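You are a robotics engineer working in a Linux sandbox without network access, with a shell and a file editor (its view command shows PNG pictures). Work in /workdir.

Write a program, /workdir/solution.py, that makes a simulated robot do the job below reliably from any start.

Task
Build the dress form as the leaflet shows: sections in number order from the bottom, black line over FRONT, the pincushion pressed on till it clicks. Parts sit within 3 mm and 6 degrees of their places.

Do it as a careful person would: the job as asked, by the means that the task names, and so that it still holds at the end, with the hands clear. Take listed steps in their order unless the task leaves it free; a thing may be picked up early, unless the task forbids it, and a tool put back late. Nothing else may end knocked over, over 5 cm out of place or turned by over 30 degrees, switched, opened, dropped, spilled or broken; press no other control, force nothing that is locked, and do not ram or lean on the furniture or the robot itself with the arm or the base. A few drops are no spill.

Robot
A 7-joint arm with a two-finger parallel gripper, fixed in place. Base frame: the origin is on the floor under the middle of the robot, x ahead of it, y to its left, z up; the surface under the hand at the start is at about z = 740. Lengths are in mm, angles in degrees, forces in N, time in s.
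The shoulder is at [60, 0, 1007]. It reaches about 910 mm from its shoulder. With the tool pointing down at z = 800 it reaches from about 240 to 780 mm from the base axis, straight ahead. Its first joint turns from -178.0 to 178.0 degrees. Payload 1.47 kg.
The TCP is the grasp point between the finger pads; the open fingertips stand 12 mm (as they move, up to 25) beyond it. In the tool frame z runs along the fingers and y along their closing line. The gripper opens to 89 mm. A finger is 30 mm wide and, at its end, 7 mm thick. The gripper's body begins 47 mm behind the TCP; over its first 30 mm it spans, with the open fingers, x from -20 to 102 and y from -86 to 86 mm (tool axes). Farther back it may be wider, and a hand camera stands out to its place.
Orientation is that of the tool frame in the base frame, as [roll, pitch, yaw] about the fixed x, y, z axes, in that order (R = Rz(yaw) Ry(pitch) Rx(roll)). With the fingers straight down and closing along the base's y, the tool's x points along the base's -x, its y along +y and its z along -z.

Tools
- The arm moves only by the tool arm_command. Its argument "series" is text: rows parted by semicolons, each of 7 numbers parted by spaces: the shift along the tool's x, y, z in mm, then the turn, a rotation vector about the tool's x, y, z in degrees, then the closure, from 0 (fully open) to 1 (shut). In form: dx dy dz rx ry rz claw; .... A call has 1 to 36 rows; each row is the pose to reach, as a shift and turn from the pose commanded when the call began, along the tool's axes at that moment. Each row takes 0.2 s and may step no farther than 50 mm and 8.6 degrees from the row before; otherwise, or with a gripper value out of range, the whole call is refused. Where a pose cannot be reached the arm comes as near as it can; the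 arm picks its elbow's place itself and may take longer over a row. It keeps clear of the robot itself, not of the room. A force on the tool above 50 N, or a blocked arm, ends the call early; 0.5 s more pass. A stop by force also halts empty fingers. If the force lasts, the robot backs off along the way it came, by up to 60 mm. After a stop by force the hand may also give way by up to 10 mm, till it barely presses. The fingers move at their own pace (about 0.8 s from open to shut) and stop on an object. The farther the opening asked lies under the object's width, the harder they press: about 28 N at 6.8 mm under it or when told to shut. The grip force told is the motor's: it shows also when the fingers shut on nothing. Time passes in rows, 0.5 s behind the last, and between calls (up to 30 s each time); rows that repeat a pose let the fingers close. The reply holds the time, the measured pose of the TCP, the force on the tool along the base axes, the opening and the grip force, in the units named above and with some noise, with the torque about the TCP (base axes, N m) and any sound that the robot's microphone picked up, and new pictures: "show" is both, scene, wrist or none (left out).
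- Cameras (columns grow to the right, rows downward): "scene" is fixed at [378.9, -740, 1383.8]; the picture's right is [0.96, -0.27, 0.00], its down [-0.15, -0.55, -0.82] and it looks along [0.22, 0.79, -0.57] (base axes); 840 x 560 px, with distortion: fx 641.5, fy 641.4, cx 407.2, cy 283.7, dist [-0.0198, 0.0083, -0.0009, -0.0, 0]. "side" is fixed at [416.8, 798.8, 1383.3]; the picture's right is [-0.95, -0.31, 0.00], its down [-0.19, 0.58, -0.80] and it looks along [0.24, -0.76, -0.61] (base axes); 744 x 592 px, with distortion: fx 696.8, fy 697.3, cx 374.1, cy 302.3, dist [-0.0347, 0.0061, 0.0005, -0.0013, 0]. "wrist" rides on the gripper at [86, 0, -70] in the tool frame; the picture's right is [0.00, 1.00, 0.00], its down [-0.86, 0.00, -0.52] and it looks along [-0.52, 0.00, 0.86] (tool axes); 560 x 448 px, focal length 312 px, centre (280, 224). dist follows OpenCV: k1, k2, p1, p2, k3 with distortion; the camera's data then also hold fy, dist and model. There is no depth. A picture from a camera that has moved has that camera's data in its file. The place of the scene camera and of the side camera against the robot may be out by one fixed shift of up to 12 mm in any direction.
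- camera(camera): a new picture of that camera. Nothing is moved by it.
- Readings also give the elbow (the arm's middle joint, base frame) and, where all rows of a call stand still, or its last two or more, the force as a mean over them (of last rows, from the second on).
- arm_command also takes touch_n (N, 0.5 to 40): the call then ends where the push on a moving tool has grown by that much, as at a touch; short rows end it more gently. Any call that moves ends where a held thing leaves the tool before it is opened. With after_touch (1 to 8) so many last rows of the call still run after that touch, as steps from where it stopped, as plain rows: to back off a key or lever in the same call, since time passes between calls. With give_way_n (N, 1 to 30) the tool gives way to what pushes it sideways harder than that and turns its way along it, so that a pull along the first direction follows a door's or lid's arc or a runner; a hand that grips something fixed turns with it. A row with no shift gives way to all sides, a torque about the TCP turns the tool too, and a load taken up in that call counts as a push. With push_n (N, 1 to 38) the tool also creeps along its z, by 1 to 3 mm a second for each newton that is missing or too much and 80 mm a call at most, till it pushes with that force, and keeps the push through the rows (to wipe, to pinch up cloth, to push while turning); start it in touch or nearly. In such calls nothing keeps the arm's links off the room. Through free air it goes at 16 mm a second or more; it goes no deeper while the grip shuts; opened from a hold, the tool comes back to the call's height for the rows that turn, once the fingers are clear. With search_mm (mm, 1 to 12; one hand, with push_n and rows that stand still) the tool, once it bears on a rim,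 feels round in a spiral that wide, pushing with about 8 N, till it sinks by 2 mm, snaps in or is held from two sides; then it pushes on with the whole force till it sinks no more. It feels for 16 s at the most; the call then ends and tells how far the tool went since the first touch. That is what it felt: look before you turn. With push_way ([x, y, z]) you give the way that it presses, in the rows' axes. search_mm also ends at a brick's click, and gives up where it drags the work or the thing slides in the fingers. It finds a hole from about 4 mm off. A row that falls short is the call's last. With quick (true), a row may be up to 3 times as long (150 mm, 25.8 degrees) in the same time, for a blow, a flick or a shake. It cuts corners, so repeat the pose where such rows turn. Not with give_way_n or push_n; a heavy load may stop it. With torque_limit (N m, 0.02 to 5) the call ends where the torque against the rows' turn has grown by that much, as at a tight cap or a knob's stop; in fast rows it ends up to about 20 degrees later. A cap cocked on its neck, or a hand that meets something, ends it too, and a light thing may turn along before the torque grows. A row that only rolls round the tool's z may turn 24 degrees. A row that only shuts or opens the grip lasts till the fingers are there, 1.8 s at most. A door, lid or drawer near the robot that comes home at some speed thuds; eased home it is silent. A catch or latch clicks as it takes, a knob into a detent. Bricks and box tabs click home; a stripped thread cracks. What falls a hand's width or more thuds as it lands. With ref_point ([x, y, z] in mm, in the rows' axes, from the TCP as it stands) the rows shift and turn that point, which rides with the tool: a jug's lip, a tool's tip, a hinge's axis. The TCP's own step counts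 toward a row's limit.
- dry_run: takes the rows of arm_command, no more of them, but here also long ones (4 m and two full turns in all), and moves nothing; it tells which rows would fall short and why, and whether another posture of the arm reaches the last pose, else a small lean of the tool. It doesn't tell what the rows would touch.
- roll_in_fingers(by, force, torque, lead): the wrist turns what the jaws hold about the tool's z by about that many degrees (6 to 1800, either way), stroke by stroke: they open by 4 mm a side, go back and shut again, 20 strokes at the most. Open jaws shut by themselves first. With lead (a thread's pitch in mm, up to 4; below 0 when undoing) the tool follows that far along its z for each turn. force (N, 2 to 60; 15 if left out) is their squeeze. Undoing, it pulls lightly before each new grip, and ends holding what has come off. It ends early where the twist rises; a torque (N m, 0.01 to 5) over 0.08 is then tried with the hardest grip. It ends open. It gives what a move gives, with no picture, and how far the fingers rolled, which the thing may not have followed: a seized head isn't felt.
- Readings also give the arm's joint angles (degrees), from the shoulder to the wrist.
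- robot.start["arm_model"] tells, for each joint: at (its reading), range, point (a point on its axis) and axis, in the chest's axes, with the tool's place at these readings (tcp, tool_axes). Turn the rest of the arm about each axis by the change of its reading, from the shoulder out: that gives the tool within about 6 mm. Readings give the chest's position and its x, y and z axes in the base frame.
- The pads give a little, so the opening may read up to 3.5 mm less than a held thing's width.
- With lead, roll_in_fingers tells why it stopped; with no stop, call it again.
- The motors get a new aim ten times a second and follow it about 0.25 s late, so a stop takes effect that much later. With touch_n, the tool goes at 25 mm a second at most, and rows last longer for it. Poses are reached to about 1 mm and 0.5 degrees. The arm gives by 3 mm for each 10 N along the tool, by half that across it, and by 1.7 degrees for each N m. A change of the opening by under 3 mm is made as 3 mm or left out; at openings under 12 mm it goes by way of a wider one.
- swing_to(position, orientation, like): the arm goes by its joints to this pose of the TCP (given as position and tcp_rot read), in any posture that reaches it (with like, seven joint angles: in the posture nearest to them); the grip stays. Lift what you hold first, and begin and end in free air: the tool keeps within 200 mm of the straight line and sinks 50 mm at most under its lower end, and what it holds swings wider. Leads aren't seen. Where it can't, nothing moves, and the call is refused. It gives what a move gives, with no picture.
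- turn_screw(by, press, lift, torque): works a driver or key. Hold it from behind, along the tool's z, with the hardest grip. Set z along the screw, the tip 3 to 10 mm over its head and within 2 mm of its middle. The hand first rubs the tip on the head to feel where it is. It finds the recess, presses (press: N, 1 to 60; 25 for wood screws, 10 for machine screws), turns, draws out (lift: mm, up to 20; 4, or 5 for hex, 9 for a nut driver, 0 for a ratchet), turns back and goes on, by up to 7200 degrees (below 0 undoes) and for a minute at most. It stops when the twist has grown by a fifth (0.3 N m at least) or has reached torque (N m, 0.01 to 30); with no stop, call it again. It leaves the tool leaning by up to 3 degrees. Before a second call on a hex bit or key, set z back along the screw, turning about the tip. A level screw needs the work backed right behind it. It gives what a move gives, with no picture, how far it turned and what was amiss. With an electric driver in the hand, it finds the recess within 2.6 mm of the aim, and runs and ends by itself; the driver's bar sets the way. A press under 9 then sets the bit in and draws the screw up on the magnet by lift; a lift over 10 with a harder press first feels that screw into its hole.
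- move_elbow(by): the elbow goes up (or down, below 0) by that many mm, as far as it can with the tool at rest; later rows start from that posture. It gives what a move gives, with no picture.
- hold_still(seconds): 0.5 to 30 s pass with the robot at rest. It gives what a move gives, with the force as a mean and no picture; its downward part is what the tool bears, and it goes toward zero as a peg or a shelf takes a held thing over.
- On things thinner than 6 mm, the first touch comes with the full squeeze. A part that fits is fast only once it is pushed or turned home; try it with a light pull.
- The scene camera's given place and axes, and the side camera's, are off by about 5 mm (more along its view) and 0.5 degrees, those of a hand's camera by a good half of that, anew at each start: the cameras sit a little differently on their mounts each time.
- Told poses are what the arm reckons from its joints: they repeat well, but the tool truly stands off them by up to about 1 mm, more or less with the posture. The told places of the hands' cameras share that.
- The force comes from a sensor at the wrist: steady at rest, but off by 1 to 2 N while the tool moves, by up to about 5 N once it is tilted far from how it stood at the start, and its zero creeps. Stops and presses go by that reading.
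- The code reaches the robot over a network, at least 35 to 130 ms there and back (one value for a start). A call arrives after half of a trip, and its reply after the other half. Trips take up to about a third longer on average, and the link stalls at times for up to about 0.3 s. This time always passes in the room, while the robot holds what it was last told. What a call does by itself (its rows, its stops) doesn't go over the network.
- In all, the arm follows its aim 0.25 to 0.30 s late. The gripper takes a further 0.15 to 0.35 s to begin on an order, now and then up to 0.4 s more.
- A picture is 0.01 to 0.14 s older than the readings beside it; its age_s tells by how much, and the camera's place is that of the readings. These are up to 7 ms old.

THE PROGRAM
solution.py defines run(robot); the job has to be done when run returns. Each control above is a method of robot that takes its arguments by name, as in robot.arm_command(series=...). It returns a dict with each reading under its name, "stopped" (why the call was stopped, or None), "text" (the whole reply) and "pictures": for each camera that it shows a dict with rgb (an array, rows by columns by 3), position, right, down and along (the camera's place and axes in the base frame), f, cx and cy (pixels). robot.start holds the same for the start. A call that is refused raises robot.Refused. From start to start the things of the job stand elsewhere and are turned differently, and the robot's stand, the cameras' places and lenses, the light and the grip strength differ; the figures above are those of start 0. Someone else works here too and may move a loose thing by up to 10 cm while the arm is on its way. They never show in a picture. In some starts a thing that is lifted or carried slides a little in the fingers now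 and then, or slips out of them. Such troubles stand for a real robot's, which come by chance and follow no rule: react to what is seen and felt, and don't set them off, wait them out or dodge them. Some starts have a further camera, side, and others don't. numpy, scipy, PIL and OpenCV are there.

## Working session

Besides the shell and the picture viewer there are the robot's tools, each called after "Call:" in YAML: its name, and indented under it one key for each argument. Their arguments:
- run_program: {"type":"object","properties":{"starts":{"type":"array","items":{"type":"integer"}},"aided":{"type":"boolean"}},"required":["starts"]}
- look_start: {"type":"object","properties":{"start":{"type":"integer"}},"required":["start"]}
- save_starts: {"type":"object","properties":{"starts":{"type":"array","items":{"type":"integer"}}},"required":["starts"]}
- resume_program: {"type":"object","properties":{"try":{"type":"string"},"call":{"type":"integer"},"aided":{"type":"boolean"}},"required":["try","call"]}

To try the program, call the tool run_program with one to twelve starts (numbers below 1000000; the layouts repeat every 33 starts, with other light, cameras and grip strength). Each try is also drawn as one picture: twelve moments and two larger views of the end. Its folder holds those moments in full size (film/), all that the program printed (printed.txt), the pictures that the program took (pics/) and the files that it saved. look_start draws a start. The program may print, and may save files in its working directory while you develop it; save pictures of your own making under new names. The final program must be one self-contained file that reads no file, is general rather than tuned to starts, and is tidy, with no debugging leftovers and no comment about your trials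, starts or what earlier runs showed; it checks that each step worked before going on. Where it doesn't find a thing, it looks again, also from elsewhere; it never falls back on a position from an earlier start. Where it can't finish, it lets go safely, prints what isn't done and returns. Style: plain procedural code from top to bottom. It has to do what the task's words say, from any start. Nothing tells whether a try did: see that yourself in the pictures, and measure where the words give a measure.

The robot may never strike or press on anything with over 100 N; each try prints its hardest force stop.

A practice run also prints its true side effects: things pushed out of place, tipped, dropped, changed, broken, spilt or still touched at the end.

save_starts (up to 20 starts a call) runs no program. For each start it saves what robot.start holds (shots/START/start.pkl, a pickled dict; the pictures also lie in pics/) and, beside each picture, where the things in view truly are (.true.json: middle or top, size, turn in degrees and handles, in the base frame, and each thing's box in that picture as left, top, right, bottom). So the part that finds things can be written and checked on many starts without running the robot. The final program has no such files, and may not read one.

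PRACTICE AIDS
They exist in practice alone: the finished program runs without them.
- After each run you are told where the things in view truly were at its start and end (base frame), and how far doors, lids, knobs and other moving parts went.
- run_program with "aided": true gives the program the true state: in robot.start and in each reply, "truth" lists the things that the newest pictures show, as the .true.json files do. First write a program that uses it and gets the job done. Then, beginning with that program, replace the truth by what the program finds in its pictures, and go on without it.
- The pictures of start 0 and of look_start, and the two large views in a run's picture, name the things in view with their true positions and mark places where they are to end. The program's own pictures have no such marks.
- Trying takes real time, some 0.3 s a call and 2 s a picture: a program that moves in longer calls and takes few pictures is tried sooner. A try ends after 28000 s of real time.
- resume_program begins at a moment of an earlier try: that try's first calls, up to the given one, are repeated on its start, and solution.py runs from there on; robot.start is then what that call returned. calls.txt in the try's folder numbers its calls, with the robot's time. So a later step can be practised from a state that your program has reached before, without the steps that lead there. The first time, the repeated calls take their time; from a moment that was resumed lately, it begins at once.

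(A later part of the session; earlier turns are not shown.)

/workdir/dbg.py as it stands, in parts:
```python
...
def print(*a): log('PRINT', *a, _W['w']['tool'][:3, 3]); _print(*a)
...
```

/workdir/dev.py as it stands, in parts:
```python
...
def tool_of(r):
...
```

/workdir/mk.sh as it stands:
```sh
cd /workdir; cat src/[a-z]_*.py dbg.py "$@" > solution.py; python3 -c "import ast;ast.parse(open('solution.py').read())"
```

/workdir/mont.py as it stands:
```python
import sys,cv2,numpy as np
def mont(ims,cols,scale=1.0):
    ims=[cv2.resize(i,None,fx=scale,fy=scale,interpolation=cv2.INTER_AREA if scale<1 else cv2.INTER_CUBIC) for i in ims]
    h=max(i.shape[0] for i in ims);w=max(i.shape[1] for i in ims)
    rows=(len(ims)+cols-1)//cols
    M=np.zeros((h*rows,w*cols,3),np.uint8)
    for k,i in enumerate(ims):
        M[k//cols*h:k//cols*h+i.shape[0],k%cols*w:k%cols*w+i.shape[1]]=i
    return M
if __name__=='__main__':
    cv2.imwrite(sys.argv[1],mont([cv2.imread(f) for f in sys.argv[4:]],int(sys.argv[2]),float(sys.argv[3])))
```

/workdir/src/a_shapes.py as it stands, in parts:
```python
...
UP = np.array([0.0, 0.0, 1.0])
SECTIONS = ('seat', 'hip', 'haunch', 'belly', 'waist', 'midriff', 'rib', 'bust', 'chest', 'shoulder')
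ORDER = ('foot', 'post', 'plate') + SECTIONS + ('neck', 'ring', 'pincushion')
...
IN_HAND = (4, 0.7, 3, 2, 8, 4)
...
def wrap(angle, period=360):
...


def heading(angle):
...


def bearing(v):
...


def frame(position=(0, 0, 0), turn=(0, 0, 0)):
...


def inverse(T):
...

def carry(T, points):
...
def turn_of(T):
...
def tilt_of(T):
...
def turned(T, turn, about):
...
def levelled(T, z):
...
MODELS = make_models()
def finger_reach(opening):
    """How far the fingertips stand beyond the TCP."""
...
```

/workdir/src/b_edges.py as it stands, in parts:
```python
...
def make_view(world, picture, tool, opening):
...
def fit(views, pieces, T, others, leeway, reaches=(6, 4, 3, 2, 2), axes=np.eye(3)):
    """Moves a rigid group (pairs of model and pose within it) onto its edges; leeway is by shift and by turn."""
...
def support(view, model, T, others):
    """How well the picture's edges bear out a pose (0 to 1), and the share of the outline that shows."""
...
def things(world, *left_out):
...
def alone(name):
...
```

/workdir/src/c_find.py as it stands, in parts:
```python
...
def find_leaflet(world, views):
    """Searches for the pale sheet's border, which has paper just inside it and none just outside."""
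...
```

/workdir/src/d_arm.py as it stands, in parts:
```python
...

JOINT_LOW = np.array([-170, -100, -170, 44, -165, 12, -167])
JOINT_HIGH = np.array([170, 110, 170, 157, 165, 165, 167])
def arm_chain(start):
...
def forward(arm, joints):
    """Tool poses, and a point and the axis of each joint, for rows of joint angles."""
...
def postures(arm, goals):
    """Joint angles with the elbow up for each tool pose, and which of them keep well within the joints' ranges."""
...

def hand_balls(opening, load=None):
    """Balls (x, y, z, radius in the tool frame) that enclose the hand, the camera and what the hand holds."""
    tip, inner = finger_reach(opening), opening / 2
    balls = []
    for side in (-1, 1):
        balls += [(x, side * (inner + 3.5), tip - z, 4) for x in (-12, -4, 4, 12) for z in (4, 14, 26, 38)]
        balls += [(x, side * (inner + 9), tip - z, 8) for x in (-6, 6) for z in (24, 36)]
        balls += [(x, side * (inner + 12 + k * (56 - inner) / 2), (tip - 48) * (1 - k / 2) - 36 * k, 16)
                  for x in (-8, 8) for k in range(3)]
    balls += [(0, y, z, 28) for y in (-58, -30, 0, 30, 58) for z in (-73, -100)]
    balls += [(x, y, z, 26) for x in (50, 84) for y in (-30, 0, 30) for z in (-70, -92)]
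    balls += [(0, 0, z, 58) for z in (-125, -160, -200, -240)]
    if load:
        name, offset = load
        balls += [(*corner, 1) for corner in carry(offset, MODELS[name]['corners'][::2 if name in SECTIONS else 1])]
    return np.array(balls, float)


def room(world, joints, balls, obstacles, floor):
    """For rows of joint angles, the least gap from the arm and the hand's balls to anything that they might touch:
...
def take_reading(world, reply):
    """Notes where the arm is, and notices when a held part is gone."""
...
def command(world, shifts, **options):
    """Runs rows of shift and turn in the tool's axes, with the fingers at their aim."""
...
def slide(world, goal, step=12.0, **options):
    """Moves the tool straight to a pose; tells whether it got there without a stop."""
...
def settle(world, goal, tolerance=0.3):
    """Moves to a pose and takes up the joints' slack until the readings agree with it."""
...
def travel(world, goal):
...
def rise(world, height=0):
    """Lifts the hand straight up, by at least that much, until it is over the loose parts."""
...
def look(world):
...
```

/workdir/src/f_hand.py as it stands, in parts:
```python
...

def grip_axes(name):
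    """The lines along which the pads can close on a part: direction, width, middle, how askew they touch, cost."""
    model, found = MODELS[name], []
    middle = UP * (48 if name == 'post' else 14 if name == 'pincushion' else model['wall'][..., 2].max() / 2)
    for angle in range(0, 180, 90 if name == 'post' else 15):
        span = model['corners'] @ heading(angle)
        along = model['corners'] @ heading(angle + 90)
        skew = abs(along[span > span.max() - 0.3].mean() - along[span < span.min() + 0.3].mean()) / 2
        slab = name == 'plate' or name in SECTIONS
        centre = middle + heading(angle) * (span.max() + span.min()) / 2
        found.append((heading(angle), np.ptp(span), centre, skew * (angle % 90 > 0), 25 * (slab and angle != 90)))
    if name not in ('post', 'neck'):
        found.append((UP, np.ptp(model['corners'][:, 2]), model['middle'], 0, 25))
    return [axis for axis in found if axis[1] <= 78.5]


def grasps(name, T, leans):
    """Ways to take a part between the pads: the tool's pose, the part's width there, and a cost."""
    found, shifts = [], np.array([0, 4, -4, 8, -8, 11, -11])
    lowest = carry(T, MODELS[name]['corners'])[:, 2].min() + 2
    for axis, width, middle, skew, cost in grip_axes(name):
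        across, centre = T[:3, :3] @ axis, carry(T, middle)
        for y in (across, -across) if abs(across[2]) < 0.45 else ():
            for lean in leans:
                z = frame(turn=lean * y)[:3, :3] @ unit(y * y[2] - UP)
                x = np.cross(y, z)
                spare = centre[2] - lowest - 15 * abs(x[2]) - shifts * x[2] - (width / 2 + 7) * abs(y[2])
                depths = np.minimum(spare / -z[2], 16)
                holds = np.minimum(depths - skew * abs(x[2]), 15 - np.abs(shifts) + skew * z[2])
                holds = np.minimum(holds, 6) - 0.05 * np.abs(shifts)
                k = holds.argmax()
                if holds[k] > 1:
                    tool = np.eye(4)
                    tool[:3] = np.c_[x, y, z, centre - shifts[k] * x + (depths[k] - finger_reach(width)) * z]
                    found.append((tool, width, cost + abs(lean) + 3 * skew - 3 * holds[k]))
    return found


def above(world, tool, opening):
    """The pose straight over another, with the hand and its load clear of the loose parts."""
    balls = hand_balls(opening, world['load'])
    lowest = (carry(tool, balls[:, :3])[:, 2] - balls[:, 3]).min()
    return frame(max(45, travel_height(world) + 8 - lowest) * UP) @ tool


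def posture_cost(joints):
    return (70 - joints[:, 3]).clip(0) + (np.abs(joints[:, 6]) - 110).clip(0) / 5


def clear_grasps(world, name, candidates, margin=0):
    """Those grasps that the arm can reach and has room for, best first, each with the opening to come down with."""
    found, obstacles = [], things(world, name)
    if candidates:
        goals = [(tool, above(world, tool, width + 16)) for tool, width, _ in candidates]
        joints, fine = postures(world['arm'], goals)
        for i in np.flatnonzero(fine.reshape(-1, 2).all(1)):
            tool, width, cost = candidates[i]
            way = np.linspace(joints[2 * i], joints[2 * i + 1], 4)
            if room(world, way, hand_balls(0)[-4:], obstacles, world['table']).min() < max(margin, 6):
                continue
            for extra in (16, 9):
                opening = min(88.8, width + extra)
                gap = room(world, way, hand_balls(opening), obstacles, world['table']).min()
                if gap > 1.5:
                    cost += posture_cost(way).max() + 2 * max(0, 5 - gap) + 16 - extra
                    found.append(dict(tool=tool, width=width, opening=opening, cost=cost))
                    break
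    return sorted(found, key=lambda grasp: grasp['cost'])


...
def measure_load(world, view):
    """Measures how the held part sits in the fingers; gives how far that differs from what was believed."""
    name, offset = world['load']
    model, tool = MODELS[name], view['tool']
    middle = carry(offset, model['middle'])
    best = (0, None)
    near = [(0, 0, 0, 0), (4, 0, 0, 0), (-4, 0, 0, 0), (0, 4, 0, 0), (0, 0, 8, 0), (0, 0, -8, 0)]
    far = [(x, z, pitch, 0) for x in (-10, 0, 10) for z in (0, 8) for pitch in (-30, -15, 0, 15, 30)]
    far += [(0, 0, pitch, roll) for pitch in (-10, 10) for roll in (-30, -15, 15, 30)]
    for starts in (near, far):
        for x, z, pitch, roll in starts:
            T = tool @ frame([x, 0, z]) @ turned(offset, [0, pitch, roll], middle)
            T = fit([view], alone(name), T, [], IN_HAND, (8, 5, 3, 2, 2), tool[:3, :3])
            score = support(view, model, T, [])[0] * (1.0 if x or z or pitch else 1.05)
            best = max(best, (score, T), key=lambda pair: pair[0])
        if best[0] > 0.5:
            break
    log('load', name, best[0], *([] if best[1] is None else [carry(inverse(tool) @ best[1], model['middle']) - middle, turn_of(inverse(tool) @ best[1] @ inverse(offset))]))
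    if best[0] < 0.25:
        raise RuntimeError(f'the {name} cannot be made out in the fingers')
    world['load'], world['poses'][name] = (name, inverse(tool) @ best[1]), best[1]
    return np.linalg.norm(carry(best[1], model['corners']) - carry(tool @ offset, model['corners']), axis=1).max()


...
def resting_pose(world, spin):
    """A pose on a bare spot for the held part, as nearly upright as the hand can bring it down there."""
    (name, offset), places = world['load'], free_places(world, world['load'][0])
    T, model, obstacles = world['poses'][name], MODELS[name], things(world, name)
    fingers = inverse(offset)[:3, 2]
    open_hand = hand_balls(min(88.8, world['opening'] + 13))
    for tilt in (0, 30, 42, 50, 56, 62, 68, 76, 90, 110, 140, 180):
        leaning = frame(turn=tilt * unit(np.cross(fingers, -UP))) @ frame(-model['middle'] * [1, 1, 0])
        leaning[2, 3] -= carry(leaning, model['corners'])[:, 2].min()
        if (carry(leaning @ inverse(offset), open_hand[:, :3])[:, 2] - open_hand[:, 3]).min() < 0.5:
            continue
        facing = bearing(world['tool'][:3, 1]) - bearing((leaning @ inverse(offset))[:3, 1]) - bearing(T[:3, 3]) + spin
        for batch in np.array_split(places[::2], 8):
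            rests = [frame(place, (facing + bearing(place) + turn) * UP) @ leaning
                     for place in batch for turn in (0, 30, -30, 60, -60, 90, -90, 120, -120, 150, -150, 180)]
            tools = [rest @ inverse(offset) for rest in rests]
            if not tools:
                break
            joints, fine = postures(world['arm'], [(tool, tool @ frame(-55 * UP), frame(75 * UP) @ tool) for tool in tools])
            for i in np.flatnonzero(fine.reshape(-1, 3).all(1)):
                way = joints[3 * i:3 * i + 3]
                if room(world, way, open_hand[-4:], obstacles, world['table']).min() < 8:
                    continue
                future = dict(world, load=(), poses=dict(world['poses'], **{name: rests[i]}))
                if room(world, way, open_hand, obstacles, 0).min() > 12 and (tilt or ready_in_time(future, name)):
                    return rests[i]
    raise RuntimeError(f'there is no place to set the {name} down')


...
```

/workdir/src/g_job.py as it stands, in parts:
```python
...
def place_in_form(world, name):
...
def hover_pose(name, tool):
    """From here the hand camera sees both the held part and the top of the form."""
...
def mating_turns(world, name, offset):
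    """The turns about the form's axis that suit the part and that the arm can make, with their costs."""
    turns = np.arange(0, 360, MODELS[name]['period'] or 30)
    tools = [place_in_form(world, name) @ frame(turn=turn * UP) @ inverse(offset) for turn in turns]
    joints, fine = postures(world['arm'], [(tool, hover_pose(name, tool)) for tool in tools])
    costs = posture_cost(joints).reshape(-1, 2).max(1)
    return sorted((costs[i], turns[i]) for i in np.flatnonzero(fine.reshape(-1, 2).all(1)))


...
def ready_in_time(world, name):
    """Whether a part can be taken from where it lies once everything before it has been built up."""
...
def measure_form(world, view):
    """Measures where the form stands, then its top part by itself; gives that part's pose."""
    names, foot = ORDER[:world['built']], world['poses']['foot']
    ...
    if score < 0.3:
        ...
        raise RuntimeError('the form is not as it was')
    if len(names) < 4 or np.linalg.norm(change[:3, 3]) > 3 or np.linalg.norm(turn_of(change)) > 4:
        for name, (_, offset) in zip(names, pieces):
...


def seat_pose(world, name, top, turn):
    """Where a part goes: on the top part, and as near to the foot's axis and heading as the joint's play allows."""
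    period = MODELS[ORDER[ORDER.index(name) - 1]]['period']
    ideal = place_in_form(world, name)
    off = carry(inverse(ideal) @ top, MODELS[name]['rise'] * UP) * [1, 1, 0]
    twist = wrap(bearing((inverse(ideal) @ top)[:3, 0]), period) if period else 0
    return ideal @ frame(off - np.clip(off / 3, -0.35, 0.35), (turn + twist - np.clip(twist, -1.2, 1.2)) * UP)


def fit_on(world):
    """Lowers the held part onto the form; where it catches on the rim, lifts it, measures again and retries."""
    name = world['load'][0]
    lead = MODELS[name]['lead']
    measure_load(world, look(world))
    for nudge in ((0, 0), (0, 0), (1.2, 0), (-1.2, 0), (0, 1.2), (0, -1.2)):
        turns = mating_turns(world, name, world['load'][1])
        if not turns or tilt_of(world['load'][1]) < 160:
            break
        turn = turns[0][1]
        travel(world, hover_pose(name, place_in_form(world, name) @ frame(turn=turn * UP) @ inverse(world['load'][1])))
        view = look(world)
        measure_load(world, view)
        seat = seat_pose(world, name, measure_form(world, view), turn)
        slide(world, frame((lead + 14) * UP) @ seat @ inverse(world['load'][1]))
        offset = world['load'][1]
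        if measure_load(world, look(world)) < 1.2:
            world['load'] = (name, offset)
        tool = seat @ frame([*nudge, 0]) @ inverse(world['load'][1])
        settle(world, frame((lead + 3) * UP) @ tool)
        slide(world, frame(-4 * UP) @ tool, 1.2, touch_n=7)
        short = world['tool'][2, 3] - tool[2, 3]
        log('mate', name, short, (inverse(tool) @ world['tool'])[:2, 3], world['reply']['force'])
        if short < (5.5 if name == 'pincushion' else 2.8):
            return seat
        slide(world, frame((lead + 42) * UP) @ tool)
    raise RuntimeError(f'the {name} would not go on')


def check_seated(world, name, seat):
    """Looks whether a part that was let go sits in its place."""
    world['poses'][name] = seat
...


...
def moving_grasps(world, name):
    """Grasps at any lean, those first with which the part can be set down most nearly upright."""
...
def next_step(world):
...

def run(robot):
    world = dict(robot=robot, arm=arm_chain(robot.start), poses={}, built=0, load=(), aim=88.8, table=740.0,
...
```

```bash
cd /workdir; cat > t10.py <<'E'
from dev import *
import pickle
for run,name in (('013_start4','rib'),):
    w=pickle.load(open(f'runs/{run}/looks.pkl','rb'))[-1]['world']; w['wall']+=15
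    for n in ORDER[1:]: print(n,[(int(bearing(a)),int(wd),round(sk,1)) for a,wd,c,sk,cost in grip_axes(n)][:8])
    T=w['poses'][name]
    for tool,width,cost in grasps(name,T,range(-64,65,8)):
        j,f=postures(w['arm'],[tool,above(w,tool,width+16)])
        tl,_,_=forward(w['arm'],j)
        err=np.linalg.norm(tl[0,:3,3]-tool[:3,3])
        if err<1 and tool[2,0]>0:
            way=np.linspace(j[0],j[1],4)
            print(' w%.0f c%.0f'%(width,cost),'z',tool[:3,2].round(2),f,j[0].round(),'gap %.1f %.1f %.1f'%(room(w,way,hand_balls(0)[-4:],things(w,name),w['table']).min(),room(w,way,hand_balls(width+9),things(w,name),0).min(),room(w,way,hand_balls(width+9),[],w['table']).min()))
E
python3 t10.py
```

```text
post [(0, 20, np.float64(0.0)), (90, 20, np.float64(0.0))]
plate [(0, 77, np.float64(0.0)), (14, 77, np.float64(4.0)), (29, 73, np.float64(8.6)), (45, 68, np.float64(12.1)), (59, 60, np.float64(14.0)), (75, 53, np.float64(10.5)), (90, 49, np.float64(0.0)), (105, 53, np.float64(10.6))]
seat [(45, 73, np.float64(13.0)), (59, 65, np.float64(15.1)), (75, 58, np.float64(13.4)), (90, 53, np.float64(0.0)), (105, 58, np.float64(13.3)), (119, 65, np.float64(15.0)), (135, 73, np.float64(14.5)), (0, 23, 0)]
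hip [(45, 75, np.float64(13.0)), (59, 68, np.float64(15.1)), (75, 60, np.float64(13.5)), (90, 56, np.float64(0.0)), (105, 61, np.float64(11.4)), (119, 68, np.float64(13.1)), (135, 75, np.float64(14.5)), (0, 23, 0)]
haunch [(45, 75, np.float64(13.0)), (59, 68, np.float64(15.1)), (75, 60, np.float64(13.5)), (90, 56, np.float64(0.0)), (105, 61, np.float64(11.4)), (119, 68, np.float64(13.1)), (135, 75, np.float64(14.5)), (0, 23, 0)]
belly [(0, 77, np.float64(0.0)), (14, 77, np.float64(3.7)), (29, 74, np.float64(8.2)), (45, 69, np.float64(11.7)), (59, 62, np.float64(13.6)), (75, 55, np.float64(10.3)), (90, 51, np.float64(0.0)), (105, 55, np.float64(10.3))]
waist [(0, 65, np.float64(0.0)), (14, 65, np.float64(3.0)), (29, 63, np.float64(6.8)), (45, 58, np.float64(9.7)), (59, 53, np.float64(11.4)), (75, 47, np.float64(8.6)), (90, 44, np.float64(0.0)), (105, 47, np.float64(8.6))]
midriff [(0, 63, np.float64(0.0)), (14, 63, np.float64(2.7)), (29, 61, np.float64(6.1)), (45, 58, np.float64(8.9)), (59, 53, np.float64(9.0)), (75, 48, np.float64(8.0)), (90, 45, np.float64(0.0)), (105, 48, np.float64(8.1))]
rib [(0, 71, np.float64(0.0)), (14, 71, np.float64(0.8)), (29, 70, np.float64(4.4)), (45, 67, np.float64(7.3)), (59, 63, np.float64(9.3)), (75, 58, np.float64(6.7)), (90, 55, np.float64(0.0)), (105, 58, np.float64(6.8))]
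bust [(0, 75, np.float64(0.0)), (14, 75, np.float64(3.1)), (29, 73, np.float64(7.2)), (45, 69, np.float64(8.2)), (59, 65, np.float64(9.5)), (75, 60, np.float64(6.9)), (90, 57, np.float64(0.0)), (105, 60, np.float64(7.0))]
chest [(45, 71, np.float64(16.4)), (59, 64, np.float64(13.4)), (75, 57, np.float64(9.5)), (90, 54, np.float64(0.0)), (105, 58, np.float64(9.5)), (119, 64, np.float64(13.9)), (135, 71, np.float64(15.9)), (0, 23, 0)]
shoulder [(45, 71, np.float64(18.3)), (59, 61, np.float64(20.6)), (75, 51, np.float64(16.9)), (90, 45, np.float64(0.0)), (105, 51, np.float64(16.8)), (119, 61, np.float64(20.8)), (135, 71, np.float64(18.4)), (0, 23, 0)]
neck [(0, 33, np.float64(0.0)), (14, 34, np.float64(0.6)), (29, 33, np.float64(0.9)), (45, 32, np.float64(2.1)), (59, 31, np.float64(3.1)), (75, 29, np.float64(3.3)), (90, 28, np.float64(0.0)), (105, 29, np.float64(2.0))]
ring [(0, 32, np.float64(0.0)), (14, 32, np.float64(1.3)), (29, 32, np.float64(0.3)), (45, 32, np.float64(0.8)), (59, 32, np.float64(1.3)), (75, 32, np.float64(0.3)), (90, 32, np.float64(0.0)), (105, 32, np.float64(1.3))]
pincushion [(0, 34, np.float64(0.0)), (14, 34, np.float64(1.4)), (29, 34, np.float64(0.3)), (45, 34, np.float64(0.8)), (59, 34, np.float64(1.4)), (75, 34, np.float64(0.3)), (90, 34, np.float64(0.0)), (105, 34, np.float64(1.4))]
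 w72 c47 z [ 0.36  0.39 -0.85] [ True  True] [ 17.  72.   0.  47.  27.  36. -49.] gap -0.7 -10.0 5.7
 w72 c55 z [ 0.44  0.47 -0.77] [ True  True] [ 17.  68.   0.  57.  46.  26. -67.] gap -1.8 -19.6 5.4
 w72 c63 z [ 0.51  0.54 -0.67] [ True  True] [ 18.  66.   0.  61.  70.  23. -89.] gap 1.0 -23.9 5.0
 w72 c71 z [ 0.56  0.61 -0.56] [ True  True] [  17.   66.    0.   63.   92.   25. -110.] gap 1.7 -23.2 4.5
 w72 c79 z [ 0.61  0.66 -0.44] [ True  True] [  15.   66.    0.   65.  110.   30. -128.] gap -0.2 -24.6 3.8
 w72 c59 z [ 0.3   0.57 -0.77] [False  True] [ 14.  74.   0.  43.  45.  43. -77.] gap -16.6 -18.4 5.4
 w72 c67 z [ 0.35  0.66 -0.67] [ True  True] [ 13.  72.   0.  50.  61.  40. -92.] gap -16.2 -29.0 5.0
 w72 c75 z [ 0.39  0.73 -0.56] [ True  True] [  12.   71.    0.   54.   76.   41. -106.] gap -17.7 -38.0 4.5
 w72 c82 z [ 0.42  0.79 -0.44] [ True  True] [  11.   72.    0.   55.   89.   45. -118.] gap -21.4 -45.2 3.8
 w70 c57 z [ 0.39  0.12 -0.91] [False False] [20. 75.  0. 39. -2. 42.  4.] gap 26.2 2.4 5.7
 w70 c91 z [ 0.79  0.24 -0.56] [False False] [ 22.  68.   0.  75.  12. -19.  -8.] gap 6.6 -3.8 4.4
 w70 c97 z [ 0.86  0.26 -0.44] [False False] [ 21.  72.   0.  75.   7. -31.  -5.] gap -26.2 -26.2 -20.9
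 w72 c42 z [ 0.34  0.22 -0.91] [False False] [ 18.  77.   0.  36.   8.  44. -18.] gap 13.3 -2.5 5.8
 w72 c51 z [ 0.45  0.28 -0.85] [ True  True] [ 19.  69.   0.  55.  16.  26. -26.] gap 13.0 -8.0 5.7
 w72 c59 z [ 0.54  0.34 -0.77] [ True  True] [ 20.  66.   0.  64.  36.  13. -44.] gap 15.3 -7.1 5.4
 w72 c67 z [ 0.63  0.39 -0.67] [False False] [ 22.  66.   0.  64.  71.   8. -78.] gap 15.8 -10.9 5.0
 w72 c74 z [ 0.7   0.44 -0.56] [False False] [  22.   66.    0.   61.  110.    9. -116.] gap 16.4 -14.9 4.5
 w72 c82 z [ 0.76  0.48 -0.44] [ True  True] [  19.   65.    0.   64.  137.   17. -144.] gap 10.5 -18.0 3.8
```

```bash
cd /workdir; python3 -c "
import pickle;st=pickle.load(open('shots/0/start.pkl','rb'));print(st['arm_model']['range'], st['arm_model']['point'], st['arm_model']['at'])"; cat t7.py | head -30; grep -E "SWING|REFUSED" runs/013*/log.txt runs/012*/log.txt | cut -c1-220
```

```text
[[-175.0, 175.0], [-116.0, 118.0], [-175.0, 175.0], [-3.0, 181.0], [-175.0, 175.0], [-95.0, 178.0], [-175.0, 175.0]] [[60.0, 0.0, 0.0], [60.0, 0.0, 0.0], [-2.5, -74.0, 276.5], [29.0, -35.7, 293.9], [251.4, 233.2, 254.1], [251.4, 233.2, 254.1], [299.7, 291.7, 157.1]] [49.83, -19.3, 0.65, 128.55, 0.3, 70.79, -129.7]
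from dev import *
cal=pickle.load(open('cal.pkl','rb'))
ims=[]
for f,wt in list(cal.items())[int(sys.argv[1]):int(sys.argv[2])]:
    log,T,st=pickle.load(open(f,'rb')); t0=time.time()
    w=dict(mount=np.eye(4),table=740.,poses={})
    views=[make_view(w,pic,tool_of(r),r['gripper_width']) for tag,r,pic,tr in log]
    find_leaflet(w,views[4:8]); t1=time.time()
    for v in views[:8]: discover(w,v)
    t2=time.time()
    L=w['poses'].get('leaflet'); s='%s %.1f %.1f leaf %s'%(f[5:16],t1-t0,t2-t1,None if L is None else np.r_[L[:2,3],bearing(L[:3,0])].round())
    for n in ORDER:
        if n not in w['poses']: s+=' MISS:'+n; continue
        d=inverse(wt['poses'][n])@w['poses'][n]; per=MODELS[n]['period']; a=wrap(bearing(d[:3,0]),per) if per else 0
        if np.linalg.norm(d[:2,3])>6 or abs(a)>6: s+=' %s(%.0f,%.0f)'%(n,np.linalg.norm(d[:2,3]),a)
    print(s)
    calibrate(w,views); print('    ',w['mount'][:3,3]-wt['mount'][:3,3],' '.join('%s %.2f'%(n[:4],verdict(w,views,n,w['poses'][n])) for n in ORDER if n in w['poses']))
runs/013_start1/log.txt:611 924 SWING [-28.20 29.80 -1.20 102.00 0.90 48.10 -10.10] [-5.92 19.01 0.00 90.38 0.18 70.28 74.95] [-20.08 9.99 -1.50 10.52 1.32 -20.58 -79.85] [-53.87 -205.23 -148.82]
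```

```bash
cd /workdir; python3 - <<'E'
def sub(f,a,b,n=1):
    s=open(f).read(); assert s.count(a)>=1,(f,a); open(f,'w').write(s.replace(a,b) if n==0 else s.replace(a,b,n))
sub('src/d_arm.py',"[-170, -100, -170, 44, -165, 12, -167]","[-170, -100, -170, 32, -165, -80, -167]")
sub('src/f_hand.py',"return (70 - joints[:, 3]).clip(0) + (np.abs(joints[:, 6]) - 110).clip(0) / 5","return (70 - joints[:, 3]).clip(0) + 2 * (20 - joints[:, 5]).clip(0, 20) + (np.abs(joints[:, 6]) - 110).clip(0) / 5")
sub('src/f_hand.py',"""        joints, fine = postures(world['arm'], goals)
        for i in np.flatnonzero(fine.reshape(-1, 2).all(1)):
            tool, width, cost = candidates[i]
            way = np.linspace(joints[2 * i], joints[2 * i + 1], 4)
""","""        for i, joints in reachable(world, goals):
            tool, width, cost = candidates[i]
            way = np.linspace(*joints, 4)
""")
sub('src/f_hand.py',"""            joints, fine = postures(world['arm'], [(tool, tool @ frame(-55 * UP), frame(75 * UP) @ tool) for tool in tools])
            for i in np.flatnonzero(fine.reshape(-1, 3).all(1)):
                way = joints[3 * i:3 * i + 3]
""","""            for i, way in reachable(world, [(tool, tool @ frame(-55 * UP), frame(75 * UP) @ tool) for tool in tools]):
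""")
sub('src/g_job.py',"""    joints, fine = postures(world['arm'], [(tool, hover_pose(name, tool)) for tool in tools])
    costs = posture_cost(joints).reshape(-1, 2).max(1)
    return sorted((costs[i], turns[i]) for i in np.flatnonzero(fine.reshape(-1, 2).all(1)))
""","""    ways = reachable(world, [(tool, hover_pose(name, tool)) for tool in tools])
    return sorted((posture_cost(joints).max(), turns[i]) for i, joints in ways)
""")
sub('src/d_arm.py',"def hand_balls(",'''def reachable(world, ways):
    """Of some short runs of tool poses, those that the arm can follow smoothly: their numbers and joint angles."""
    joints, fine = postures(world['arm'], ways)
    joints, fine = joints.reshape(len(ways), -1, 7), fine.reshape(len(ways), -1).all(1)
    return [(i, joints[i]) for i in np.flatnonzero(fine & (np.ptp(joints, axis=1).max(1) < 45))]


def hand_balls(''')
E
python3 t11.py; cat > t12.py <<'E'
from dev import *
cal=pickle.load(open('cal.pkl','rb')); W={}
for f,wt in cal.items():
    log,T,st=pickle.load(open(f,'rb')); s=int(f.split('start')[1].split('/')[0])
    w=dict(mount=np.eye(4),table=740.,poses={})
    find_leaflet(w,[make_view(w,pic,tool_of(r),r['gripper_width']) for tag,r,pic,tr in log[4:8]])
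    st=pickle.load(open(f'shots/{s}/start.pkl','rb'))
    W[s]=dict(arm=arm_chain(st),poses=dict({n:levelled(T,740) for n,T in wt['poses'].items()},leaflet=w['poses']['leaflet']),wall=w['wall'],table=740.,built=1,load=(),opening=88.8)
pickle.dump(W,open('worlds.pkl','wb')); print(list(W))
E
python3 t12.py
```

```text
neck 20 0.2275702953338623 0.002523440634800571
   [ 0.53 -0.02 -0.85] [ 0.85 -0.03  0.53] 31.599566600659678 47.59956660065968 54.858474574293965
   [ 0.63  0.14 -0.77] [0.75 0.17 0.64] 33.03337190716648 49.03337190716648 59.26056321445196
   [ 0.53 -0.02 -0.85] [-0.85  0.03 -0.53] 31.599566600659678 47.59956660065968 62.453957684469906
  rest [ 459.97 -120.5   740.73] 0.0 [ 0.47  0.24 -0.85] [ 456.39 -121.87  771.94] [[ -20.69    9.22    0.    146.64   87.44   22.85 -129.55]] 0.10713815689086914
rib 1 0.1111595630645752 0.013469831266171746
   [ 0.39  0.12 -0.91] [0.87 0.27 0.41] 70.47940032895451 86.47940032895451 92.35600310435926
  rest [540.48 395.02 739.88] 1.2074182697257333e-06 [ 0.17  0.37 -0.91] [539.78 396.63 765.43] [[ 39.74  35.89   0.   109.36  38.78  16.36 -61.38]] 0.051488399505615234
shoulder 0 0.009996652603149414 154.83033897460095
[0, 7, 10, 11, 13, 17, 19, 2, 3, 4, 5, 8]Traceback (most recent call last):
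  File "/workdir/t11.py", line 17, in <module>
    g=f[0]; w['tool']=g['tool']; w['opening']=g['width']; w['load']=(name,inverse(g['tool'])@w['poses'][name])
      ~^^^
IndexError: list index out of range
```

```bash
cd /workdir; python3 - <<'E'
def sub(f,a,b,n=1):
    s=open(f).read(); assert s.count(a)>=1,(f,a); open(f,'w').write(s.replace(a,b) if n==0 else s.replace(a,b,n))
s=open('src/f_hand.py').read(); a=s.index('def grip_axes'); b=s.index('def above')
s=s[:a]+'''def grip_axes(name):
    """The directions in which the pads can close on a part, how far off the middle they then touch it, and a cost."""
    corners, found = MODELS[name]['corners'], []
    for angle in range(0, 180, 90 if name == 'post' else 15):
        span, along = corners @ heading(angle), corners @ heading(angle + 90)
        skew = (along[span > span.max() - 0.3].mean() - along[span < span.min() + 0.3].mean()) / 2
        endwise = (name == 'plate' or name in SECTIONS) and angle != 90
        found.append((heading(angle), skew * heading(angle + 90) * (angle % 90 > 0), 25 * endwise))
    return found if name in ('post', 'neck') else found + [(UP, 0 * UP, 25)]


def grasps(name, T, leans):
    """Ways to take a part between the pads: the tool's pose, the part's width there, and a cost."""
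    found, shifts = [], np.array([0, 4, -4, 8, -8, 11, -11])
    corners = carry(T, MODELS[name]['corners'])
    middle = carry(T, UP * {'post': 48, 'pincushion': 14}.get(name, MODELS[name]['wall'][..., 2].max() / 2))
    for axis, skew, cost in grip_axes(name):
        slope, across = T[2, :3] @ axis, heading(bearing(T[:3, :3] @ axis))
        width = np.ptp(corners @ across)
        if abs(slope) > 0.55 or width > 78.5:
            continue
        centre = middle + across * ((corners @ across).max() - width / 2 - middle @ across)
        askew = T[:3, :3] @ skew + 0.3 * width * slope * UP
        for y in (across, -across):
            for lean in leans:
                z = frame(turn=lean * y)[:3, :3] @ -UP
                x = np.cross(y, z)
                spare = centre[2] - corners[:, 2].min() - 2 - 15 * abs(x[2]) - shifts * x[2]
                depths = np.minimum(spare / -z[2], 16)
                holds = np.minimum(depths - abs(askew @ z), 15 - np.abs(shifts) - abs(askew @ x))
                holds = np.minimum(holds, 6) - 0.05 * np.abs(shifts)
                k = holds.argmax()
                if holds[k] > 1:
                    tool = np.eye(4)
                    tool[:3] = np.c_[x, y, z, centre - shifts[k] * x + (depths[k] - finger_reach(width)) * z]
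                    found.append((tool, width, cost + abs(lean) + 3 * np.linalg.norm(askew) - 3 * holds[k]))
    return found


'''+s[b:]
a=s.index("    best = (0, None)\n    near"); b=s.index("    log('load'")
s=s[:a]+'''    nearest = offset[:3, np.abs(offset[1, :3]).argmax()]
    squared = np.degrees(np.cross(nearest, [0, np.sign(nearest[1]), 0]))
    near = [(0, 0, 0, 0), (4, 0, 0, 0), (-4, 0, 0, 0), (0, 4, 0, 0), (0, 0, 8, 0), (0, 0, -8, 0)]
    near += [(0, 0, pitch, share) for pitch in (0, 8, -8) for share in (0.5, 1) if np.linalg.norm(squared) > 5]
    far = [(x, z, pitch, 1) for x in (-10, 0, 10) for z in (0, 8) for pitch in (-30, -15, 0, 15, 30)]
    best = (0, None)
    for starts in (near, far):
        for x, z, pitch, share in starts:
            T = tool @ frame([x, 0, z]) @ turned(offset, share * squared + [0, pitch, 0], middle)
            T = fit([view], alone(name), T, [], IN_HAND, (8, 5, 3, 2, 2), tool[:3, :3])
            score = support(view, model, T, [])[0] * (1.0 if x or z or pitch or share else 1.05)
            best = max(best, (score, T), key=lambda pair: pair[0])
        if best[0] > 0.5:
            break
'''+s[b:]
open('src/f_hand.py','w').write(s)
E
python3 t11.py; cat > t13.py <<'E'
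from dev import *
W=pickle.load(open('worlds.pkl','rb'))
for s,w in W.items():
    t=time.time(); out=[]
    w=dict(w,poses=dict(w['poses']))
    for name in ORDER[1:]:
        if not ready_in_time(w,name):
            f=moving_grasps(w,name)
            if not f: out.append('NOGRASP:'+name); continue
            g=f[0]; v=dict(w,tool=g['tool'],opening=g['width'],load=(name,inverse(g['tool'])@w['poses'][name]))
            try: r=resting_pose(v,0); w['poses'][name]=r; out.append('%s(%d,c%d,t%d)'%(name,len(f),g['cost'],tilt_of(r)))
            except RuntimeError: out.append('NOPLACE:'+name)
    print(s,' '.join(out),'%.1f'%(time.time()-t))
E
python3 t13.py
```

```text
neck 20 0.22183728218078613 0.002523440634800571
   [ 0.53 -0.02 -0.85] [ 0.85 -0.03  0.53] 31.599566600105902 47.5995666001059 54.86150149988975
   [ 0.63  0.14 -0.77] [0.75 0.17 0.64] 33.033371907660865 49.033371907660865 59.25948134839969
   [ 0.53 -0.02 -0.85] [-0.85  0.03 -0.53] 31.599566600105902 47.5995666001059 62.4522606343216
  rest [ 459.97 -120.5   740.73] 0.0 [ 0.47  0.24 -0.85] [ 456.39 -121.87  771.94] [[ -20.69    9.22    0.    146.64   87.45   22.85 -129.55]] 0.10025906562805176
rib 1 0.11009716987609863 0.013469831266171746
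   [ 0.39  0.12 -0.91] [0.87 0.27 0.41] 70.47940013900167 86.47940013900167 92.32628122521079
  rest [540.48 395.02 739.88] 0.0 [ 0.17  0.37 -0.91] [539.78 396.63 765.43] [[ 39.74  35.89   0.   109.37  38.77  16.35 -61.38]] 0.05022382736206055
shoulder 13 0.056580305099487305 154.83033897460095
   [-0.06 -0.64 -0.77] [ 0.07  0.76 -0.64] 44.3071382355032 60.3071382355032 374.7706829604435
   [-0.05 -0.53 -0.85] [ 0.08  0.84 -0.53] 44.3071382355032 60.3071382355032 396.2409272986651
   [-0.09 -0.89 -0.44] [-0.04 -0.44  0.9 ] 44.3071382355032 60.3071382355032 403.73337550723056
  rest [520.   200.   775.81] 62.000000000000014 [ 0.94 -0.12 -0.31] [510.57 200.71 780.58] [[  41.89   25.83    0.    142.19 -126.83   64.25  133.86]] 0.06714081764221191
0 post(9,c19,t0) rib(20,c55,t0) neck(28,c47,t0) ring(68,c-4,t0) pincushion(127,c0,t0) 1.6
7 NOGRASP:post plate(56,c-9,t0) rib(18,c53,t0) ring(67,c-4,t0) pincushion(175,c-15,t0) 1.8
10 midriff(165,c-17,t0) bust(56,c2,t0) neck(12,c49,t0) 1.4
11 rib(53,c19,t0) neck(54,c27,t0) ring(61,c-4,t0) pincushion(112,c-7,t0) 1.9
13 waist(104,c-7,t0) rib(46,c26,t0) neck(212,c-15,t0) ring(24,c-4,t0) pincushion(133,c-9,t0) 2.5
17 rib(53,c23,t0) bust(15,c13,t0) ring(65,c-4,t0) 1.1
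19 seat(38,c-18,t0) NOGRASP:ring pincushion(156,c-14,t0) 1.1
2 rib(41,c26,t0) ring(66,c-4,t0) 0.9
3 post(7,c-2,t0) rib(18,c65,t0) shoulder(18,c1,t0) neck(18,c56,t0) ring(66,c-4,t0) pincushion(219,c-15,t0) 1.9
4 rib(1,c92,t0) neck(226,c-15,t0) ring(67,c-4,t0) pincushion(175,c-14,t0) 2.0
5 rib(55,c28,t0) neck(84,c12,t0) ring(60,c-4,t0) pincushion(105,c-13,t0) 1.9
8 rib(23,c52,t0) neck(42,c31,t0) ring(17,c25,t0) pincushion(120,c-8,t0) 1.6
```

```bash
cd /workdir; cat > t10.py <<'E'
from dev import *
W=pickle.load(open('worlds.pkl','rb'))
for s,name in ((7,'post'),(19,'ring')):
    w=W[s]; T=w['poses'][name]; print(name,T[:3,3].round(),bearing(T[:3,0]).round(),'leaflet',w['poses']['leaflet'][:3,3].round(),bearing(w['poses']['leaflet'][:3,0]).round(1),'wall',w['wall'], [(n,P[:2,3].round()) for n,P in w['poses'].items() if np.linalg.norm(P[:3,3]-T[:3,3])<130])
    k=0
    for tool,width,cost in grasps(name,T,range(-64,65,8)):
        j,f=postures(w['arm'],[tool,above(w,tool,width+16)])
        tl,_,_=forward(w['arm'],j)
        err=np.linalg.norm(tl[0,:3,3]-tool[:3,3])
        if err<12 and k<22:
            way=np.linspace(j[0],j[1],4); k+=1
            print(' w%.0f c%.0f'%(width,cost),'z',tool[:3,2].round(2),'%.1f'%tool[2,0],f,j[0].round(),np.ptp(j,axis=0).max().round(),'gap %.1f %.1f %.1f'%(room(w,way,hand_balls(0)[-4:],things(w,name),w['table']).min(),room(w,way,hand_balls(width+9),things(w,name),0).min(),room(w,way,hand_balls(width+9),[],w['table']).min()))
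E
python3 t10.py
```

```text
post [ 861. -168.  740.] 3.0 leaflet [774.  99. 740.] 0.8 wall 948.9791048580184 [('post', array([ 861., -168.]))]
 w20 c46 z [ 0.9   0.05 -0.44] -0.9 [ True  True] [-12.  63.   0.  64. 126.  17.  46.] 16.0 gap 33.5 -3.8 -18.6
 w20 c38 z [ 0.83  0.05 -0.56] -0.8 [ True  True] [-10.  63.   0.  63.  99.  11.  73.] 16.0 gap 34.4 -4.0 -3.2
 w20 c30 z [ 0.74  0.04 -0.67] -0.7 [ True  True] [-10.  63.   0.  65.  65.  11. 106.] 11.0 gap 32.9 -4.3 12.8
 w20 c22 z [ 0.64  0.04 -0.77] -0.6 [ True  True] [-12.  63.   0.  64.  35.  17. 134.] 6.0 gap 29.0 -4.6 27.4
 w20 c14 z [ 0.53  0.03 -0.85] -0.5 [ True  True] [-13.  66.   0.  54.  18.  30. 150.] 5.0 gap 22.9 -4.9 27.8
 w20 c6 z [ 0.41  0.02 -0.91] -0.4 [False False] [-13.  80.   0.  26.   9.  52. 159.] 6.0 gap 14.5 -7.2 28.5
 w20 c6 z [ 0.41  0.02 -0.91] 0.4 [False False] [-13.  79.   0.  26.   9.  52. -21.] 6.0 gap 14.5 -7.2 15.4
 w20 c14 z [ 0.53  0.03 -0.85] 0.5 [ True  True] [-13.  66.   0.  54.  18.  30. -30.] 5.0 gap 22.9 -4.9 27.8
 w20 c22 z [ 0.64  0.04 -0.77] 0.6 [ True  True] [-12.  63.   0.  64.  35.  17. -46.] 6.0 gap 29.0 -4.6 27.4
 w20 c30 z [ 0.74  0.04 -0.67] 0.7 [ True  True] [-10.  63.   0.  65.  65.  11. -74.] 9.0 gap 32.9 -4.3 27.3
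 w20 c38 z [ 0.83  0.05 -0.56] 0.8 [ True  True] [ -10.   63.    0.   63.   99.   11. -107.] 9.0 gap 34.4 -4.0 27.5
 w20 c46 z [ 0.9   0.05 -0.44] 0.9 [ True  True] [ -12.   63.    0.   64.  126.   17. -134.] 7.0 gap 33.5 -3.8 28.1
ring [768. 334. 740.] 88.0 leaflet [786. -60. 740.] 1.3 wall 961.1684694307551 [('rib', array([709., 237.])), ('ring', array([768., 334.]))]
```

```bash
cd /workdir; python3 - <<'E'
def sub(f,a,b,n=1):
    s=open(f).read(); assert s.count(a)>=1,(f,a); open(f,'w').write(s.replace(a,b) if n==0 else s.replace(a,b,n))
sub('src/f_hand.py',"""    for angle in range(0, 180, 90 if name == 'post' else 15):
        span, along = corners @ heading(angle), corners @ heading(angle + 90)
        skew = (along[span > span.max() - 0.3].mean() - along[span < span.min() + 0.3].mean()) / 2
        endwise = (name == 'plate' or name in SECTIONS) and angle != 90
        found.append((heading(angle), skew * heading(angle + 90) * (angle % 90 > 0), 25 * endwise))
""","""    for angle in range(0, 180, 15):
        span, along = corners @ heading(angle), corners @ heading(angle + 90)
        skew = (along[span > span.max() - 0.3].mean() - along[span < span.min() + 0.3].mean()) / 2
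        is_round = name in ('ring', 'pincushion')
        firm = angle == 90 or is_round or name == 'neck' or (angle == 0 and name == 'post')
        found.append((heading(angle), skew * heading(angle + 90) * (angle % 90 > 0 and not is_round), 0 if firm else 25))
""")
sub('src/f_hand.py',"{'post': 48, 'pincushion': 14}","{'post': 48, 'ring': 6.5, 'pincushion': 14}")
s=open('src/g_job.py').read(); a=s.index("def seat_pose"); b=s.index("def check_seated")
s=s[:a]+'''def seat_pose(world, name, top, turn):
    """Where a part goes: on the top part's axis, at a heading between that part's and the foot's."""
    period = MODELS[ORDER[ORDER.index(name) - 1]]['period']
    yaw = bearing(world['poses']['foot'][:3, 0])
    twist = wrap(bearing(top[:3, 0]) - yaw, period) / 2 if period else 0
    return frame(carry(top, MODELS[name]['rise'] * UP), (yaw + twist + turn) * UP)


def feel_in(world, tool, slack):
    """Lowers the tool to a pose, yielding sideways where the part catches on a chamfer; tells whether it got there."""
    free = np.array(world['reply']['force'])
    for _ in range(3):
        slide(world, frame((tool[2, 3] - 3 - world['tool'][2, 3]) * UP) @ world['tool'], 1.2, touch_n=4)
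        level = world['tool'][2, 3]
        log('mate', level - tool[2, 3], (inverse(tool) @ world['tool'])[:2, 3], np.array(world['reply']['force']) - free)
        for _ in range(8):
            if world['tool'][2, 3] < max(tool[2, 3] + slack, level - 2.5):
                break
            force = world['reply']['force'] - free
            step = np.append(np.clip(0.4 * force[:2], -0.5, 0.5), np.clip(0.3 * (force[2] - 11), -1.5, 1))
            command(world, [(*step @ world['tool'][:3, :3], 0, 0, 0)] * 3)
            log('feel', world['tool'][2, 3] - tool[2, 3], (inverse(tool) @ world['tool'])[:2, 3], np.array(world['reply']['force']) - free, world['reply']['moment'])
        else:
            return False
        if world['tool'][2, 3] < tool[2, 3] + slack:
            return True
    return False


def fit_on(world):
    """Lowers the held part onto the form and lines it up; where it sticks, lifts it, measures again and retries."""
    name = world['load'][0]
    lead = MODELS[name]['lead']
    measure_load(world, look(world))
    for nudge in ((0, 0), (0, 0), (1.2, 0), (-1.2, 0), (0, 1.2), (0, -1.2)):
        turns = mating_turns(world, name, world['load'][1])
        if not turns or tilt_of(world['load'][1]) < 160:
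            break
        turn = turns[0][1]
        ideal = place_in_form(world, name) @ frame(turn=turn * UP)
        travel(world, hover_pose(name, ideal @ inverse(world['load'][1])))
        view = look(world)
        measure_load(world, view)
        seat = seat_pose(world, name, measure_form(world, view), turn)
        slide(world, frame((lead + 14) * UP) @ seat @ inverse(world['load'][1]))
        offset = world['load'][1]
        if measure_load(world, look(world)) < 1.2:
            world['load'] = (name, offset)
        tool = seat @ frame([*nudge, 0]) @ inverse(world['load'][1])
        settle(world, frame((lead + 3) * UP) @ tool)
        if feel_in(world, tool, 5.5 if name == 'pincushion' else 2.5):
            if name not in ('post', 'plate', 'ring', 'pincushion'):
                seat = place_in_form(world, name)
                tool = seat @ inverse(world['load'][1])
                settle(world, frame((world['tool'][2, 3] - tool[2, 3]) * UP) @ tool)
                log('lined', (inverse(tool) @ world['tool'])[:3, 3], world['reply']['force'])
            return seat
        slide(world, frame((lead + 42) * UP) @ tool)
    raise RuntimeError(f'the {name} would not go on')


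'''+s[b:]
s=s.replace("np.linalg.norm(change[:3, 3]) > 3 or np.linalg.norm(turn_of(change)) > 4","np.linalg.norm(change[:3, 3]) > 1.5 or np.linalg.norm(turn_of(change)) > 2.5")
open('src/g_job.py','w').write(s)
E
python3 t13.py | grep -c NO; cat > resume.py <<'E'
"""resume.py RUN CALL 'python statements run first' -> x_resume.py"""
import sys,pickle,base64
run,call,first=sys.argv[1],int(sys.argv[2]),sys.argv[3] if len(sys.argv)>3 else 'pass'
L=[l for l in pickle.load(open(f'runs/{run}/looks.pkl','rb')) if l['call']<=call][-1]
print('snapshot at call',L['call'],'built',L['world']['built'],'load',L['world']['load'][:1])
open('x_resume.py','w').write(f'''
import base64
_SNAP = pickle.loads(base64.b64decode({base64.b64encode(pickle.dumps(L['world']))!r}))
_begin = begin
def begin(robot):
    world = _begin(robot) if 'arm_model' in robot.start and 'wrist' in robot.start.get('pictures', {{}}) else dict(robot=robot)
    world.update(_SNAP); world.setdefault('clicked', False)
    take_reading(world, robot.start)
    try:
        {first}
    except RuntimeError as e: print('first:', e)
    return world
''')
E
python3 - <<'E'
s=open('/workdir/src/g_job.py').read(); a=s.index('def run(robot)')
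s=s[:a]+'''def begin(robot):
    """What the program knows of the world, as it stands at the start."""
    world = dict(robot=robot, arm=arm_chain(robot.start), poses={}, built=0, load=(), aim=88.8, table=740.0,
                 wall=920.0, mount=np.eye(4), calibrated=False, doubt=False, clicked=False, done=False)
    take_reading(world, robot.start)
    world['eye'] = carry(inverse(world['tool']), robot.start['pictures']['wrist']['position'])
    world['last_seen'] = world['tool'][:3, 3]
    return world


def run(robot):
    world = begin(robot)
    troubles = 0
    while not world['done'] and troubles < 6:
        try:
            if troubles:
                rise(world)
            next_step(world)
        except (RuntimeError, robot.Refused) as trouble:
            print('Trouble:', trouble)
            troubles += 1
'''
open('/workdir/src/g_job.py','w').write(s)
E
python3 resume.py 013_start0 574 "world['wall']+=15"; sh mk.sh x_resume.py
```

```text
0
snapshot at call 574 built 12 load ()
```

Call:
resume_program:
  try: "runs/013_start0"
  call: 574
  aided: true

```text
start 0: the program ran to its end; ended at 1136 s after 221 calls; force stops 0; side effects: none; picture: runs/014_start0/film.png
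truly, at the start (base frame, mm): iron form foot middle [491.0, 11.0, 755.0], turned -41.0 degrees; form post middle [824.0, -211.0, 774.0], turned 6.0 degrees; form plate middle [477.0, 201.0, 753.0], turned 103.0 degrees; seat section middle [651.0, -100.0, 751.0], turned -87.0 degrees; hip section middle [672.0, 334.0, 751.0], turned -116.0 degrees; haunch section middle [548.0, -285.0, 751.0], turned -73.0 degrees; belly section middle [601.0, 197.0, 751.0], turned -75.0 degrees; waist section middle [736.0, -80.0, 751.0], turned 127.0 degrees; midriff section middle [570.0, -162.0, 751.0], turned -122.0 degrees; rib section middle [779.0, 337.0, 751.0], turned -74.0 degrees; bust section middle [667.0, -242.0, 751.0], turned -74.0 degrees; chest section middle [484.0, 309.0, 751.0], turned -109.0 degrees; shoulder section middle [705.0, 199.0, 751.0], turned -137.0 degrees; form neck middle [836.0, -285.0, 759.0], turned -46.0 degrees; neck ring middle [680.0, 61.0, 744.0], turned 144.0 degrees; red pincushion middle [777.0, 69.0, 754.0], turned -37.0 degrees
truly, at the end (base frame, mm): iron form foot middle [491.0, 11.0, 755.0], turned -41.0 degrees; form post middle [492.0, 12.0, 786.0], turned -41.0 degrees; form plate middle [492.0, 12.0, 819.0], turned 139.0 degrees; seat section middle [493.0, 13.0, 837.0], turned -41.0 degrees; hip section middle [494.0, 14.0, 854.0], turned -42.0 degrees; haunch section middle [494.0, 14.0, 871.0], turned -42.0 degrees; belly section middle [493.0, 13.0, 888.0], turned -42.0 degrees; waist section middle [492.0, 11.0, 905.0], turned -41.0 degrees; midriff section middle [491.0, 10.0, 922.0], turned -41.0 degrees; rib section middle [489.0, 8.0, 939.0], turned -41.0 degrees; bust section middle [489.0, 9.0, 956.0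], turned -41.0 degrees; chest section middle [490.0, 10.0, 973.0], turned -41.0 degrees; shoulder section middle [492.0, 12.0, 990.0], turned -42.0 degrees; form neck middle [492.0, 13.0, 1014.0], turned -41.0 degrees; neck ring middle [492.0, 13.0, 1020.0], turned 118.0 degrees; red pincushion middle [492.0, 12.0, 1038.0], turned -95.0 degrees
built 16 cpu 9
```

```bash
cd /workdir; cut -c1-150 runs/014_start0/log.txt | grep -v press | head -50
```

```text
0 829 aside shoulder
6 841 grasp shoulder 152.00 [608.42 108.42 762.31] [-0.06 -0.64 -0.77] -0.64 43.83 378.13
17 856 load shoulder 0.74 [-0.01 0.46 -0.01] [-0.83 -0.39 0.21]
17 856 rest shoulder [660.00 200.00 778.64] 76.00 56.52
22 863 load shoulder 0.73 [-0.32 0.09 0.55] [-0.89 -0.07 -0.87]
33 881 aside shoulder
42 898 grasp shoulder 152.41 [602.06 140.83 762.29] [0.56 -0.32 -0.77] -0.64 42.90 380.77
52 911 load shoulder 0.67 [0.08 0.39 0.28] [-0.33 0.44 0.47]
52 911 rest shoulder [660.00 200.00 778.94] 76.00 56.36
56 918 load shoulder 0.76 [0.26 -0.04 -0.10] [-0.70 -0.39 -0.99]
84 959 load shoulder 0.70 [-0.31 0.27 0.40] [-0.46 -0.29 0.34]
87 963 load shoulder 0.70 [0.45 -0.42 -0.20] [-0.12 0.12 -0.18]
87 963 form chest 0.74 [0.24 0.10] -0.04 [0.54 0.77] -0.06
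89 966 load shoulder 0.65 [-0.22 0.20 -0.13] [-0.12 -0.11 -0.30]
96 974 mate -0.80 [0.92 -0.59] [-0.20 -0.10 1.10]
102 978 lined [0.31 0.05 0.70] [-0.20 0.80 2.10]
106 984 seated shoulder 0.66 [0.17 0.32 0.02] [0.07 -0.70 0.13]
121 1005 load neck 0.72 [-0.23 0.04 -0.10] [-0.13 -0.29 0.95]
124 1009 load neck 0.71 [0.18 -0.12 0.17] [-0.07 0.22 0.03]
124 1009 form shoulder 0.67 [0.21 0.51] -0.02 [0.14 0.76] -0.05
126 1012 load neck 0.72 [0.30 0.03 -0.05] [-0.31 0.63 0.53]
133 1019 mate -0.96 [-0.14 -0.19] [-0.50 0.10 2.80]
136 1021 lined [-0.18 0.11 1.07] [-0.40 0.80 2.70]
140 1027 seated neck 0.87 [-0.35 0.29 -0.36] [-0.48 0.04 0.35]
159 1053 load ring 0.65 [-2.18 -0.10 2.21] [0.06 0.11 0.02]
163 1058 load ring 0.77 [0.09 0.18 -0.23] [0.26 -0.23 -0.04]
163 1058 form neck 0.82 [0.09 0.33] 0.43 [-0.25 0.63] 0.53
165 1061 load ring 0.75 [-0.23 -0.18 0.15] [0.09 -0.09 -0.01]
167 1066 mate -2.89 [0.16 0.46] [-0.40 -0.30 0.70]
171 1072 seated ring 0.71 [-0.05 0.26 -2.13] [-1.01 -0.91 0.84]
185 1092 load pincushion 0.93 [-1.00 -0.22 1.17] [-0.25 -0.38 -0.10]
188 1096 load pincushion 0.86 [-0.42 -0.02 -0.08] [-0.24 -0.21 0.01]
188 1096 form ring 0.58 [0.01 -0.03] -0.22 [-0.54 1.24] -0.10
190 1098 load pincushion 0.86 [0.54 0.23 -0.41] [0.17 0.48 0.04]
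193 1103 mate -0.59 [0.00 -0.61] [-0.20 -0.10 3.40]
197 1109 seated pincushion 0.88 [0.18 0.27 -1.25] [0.73 0.79 -0.37]
```

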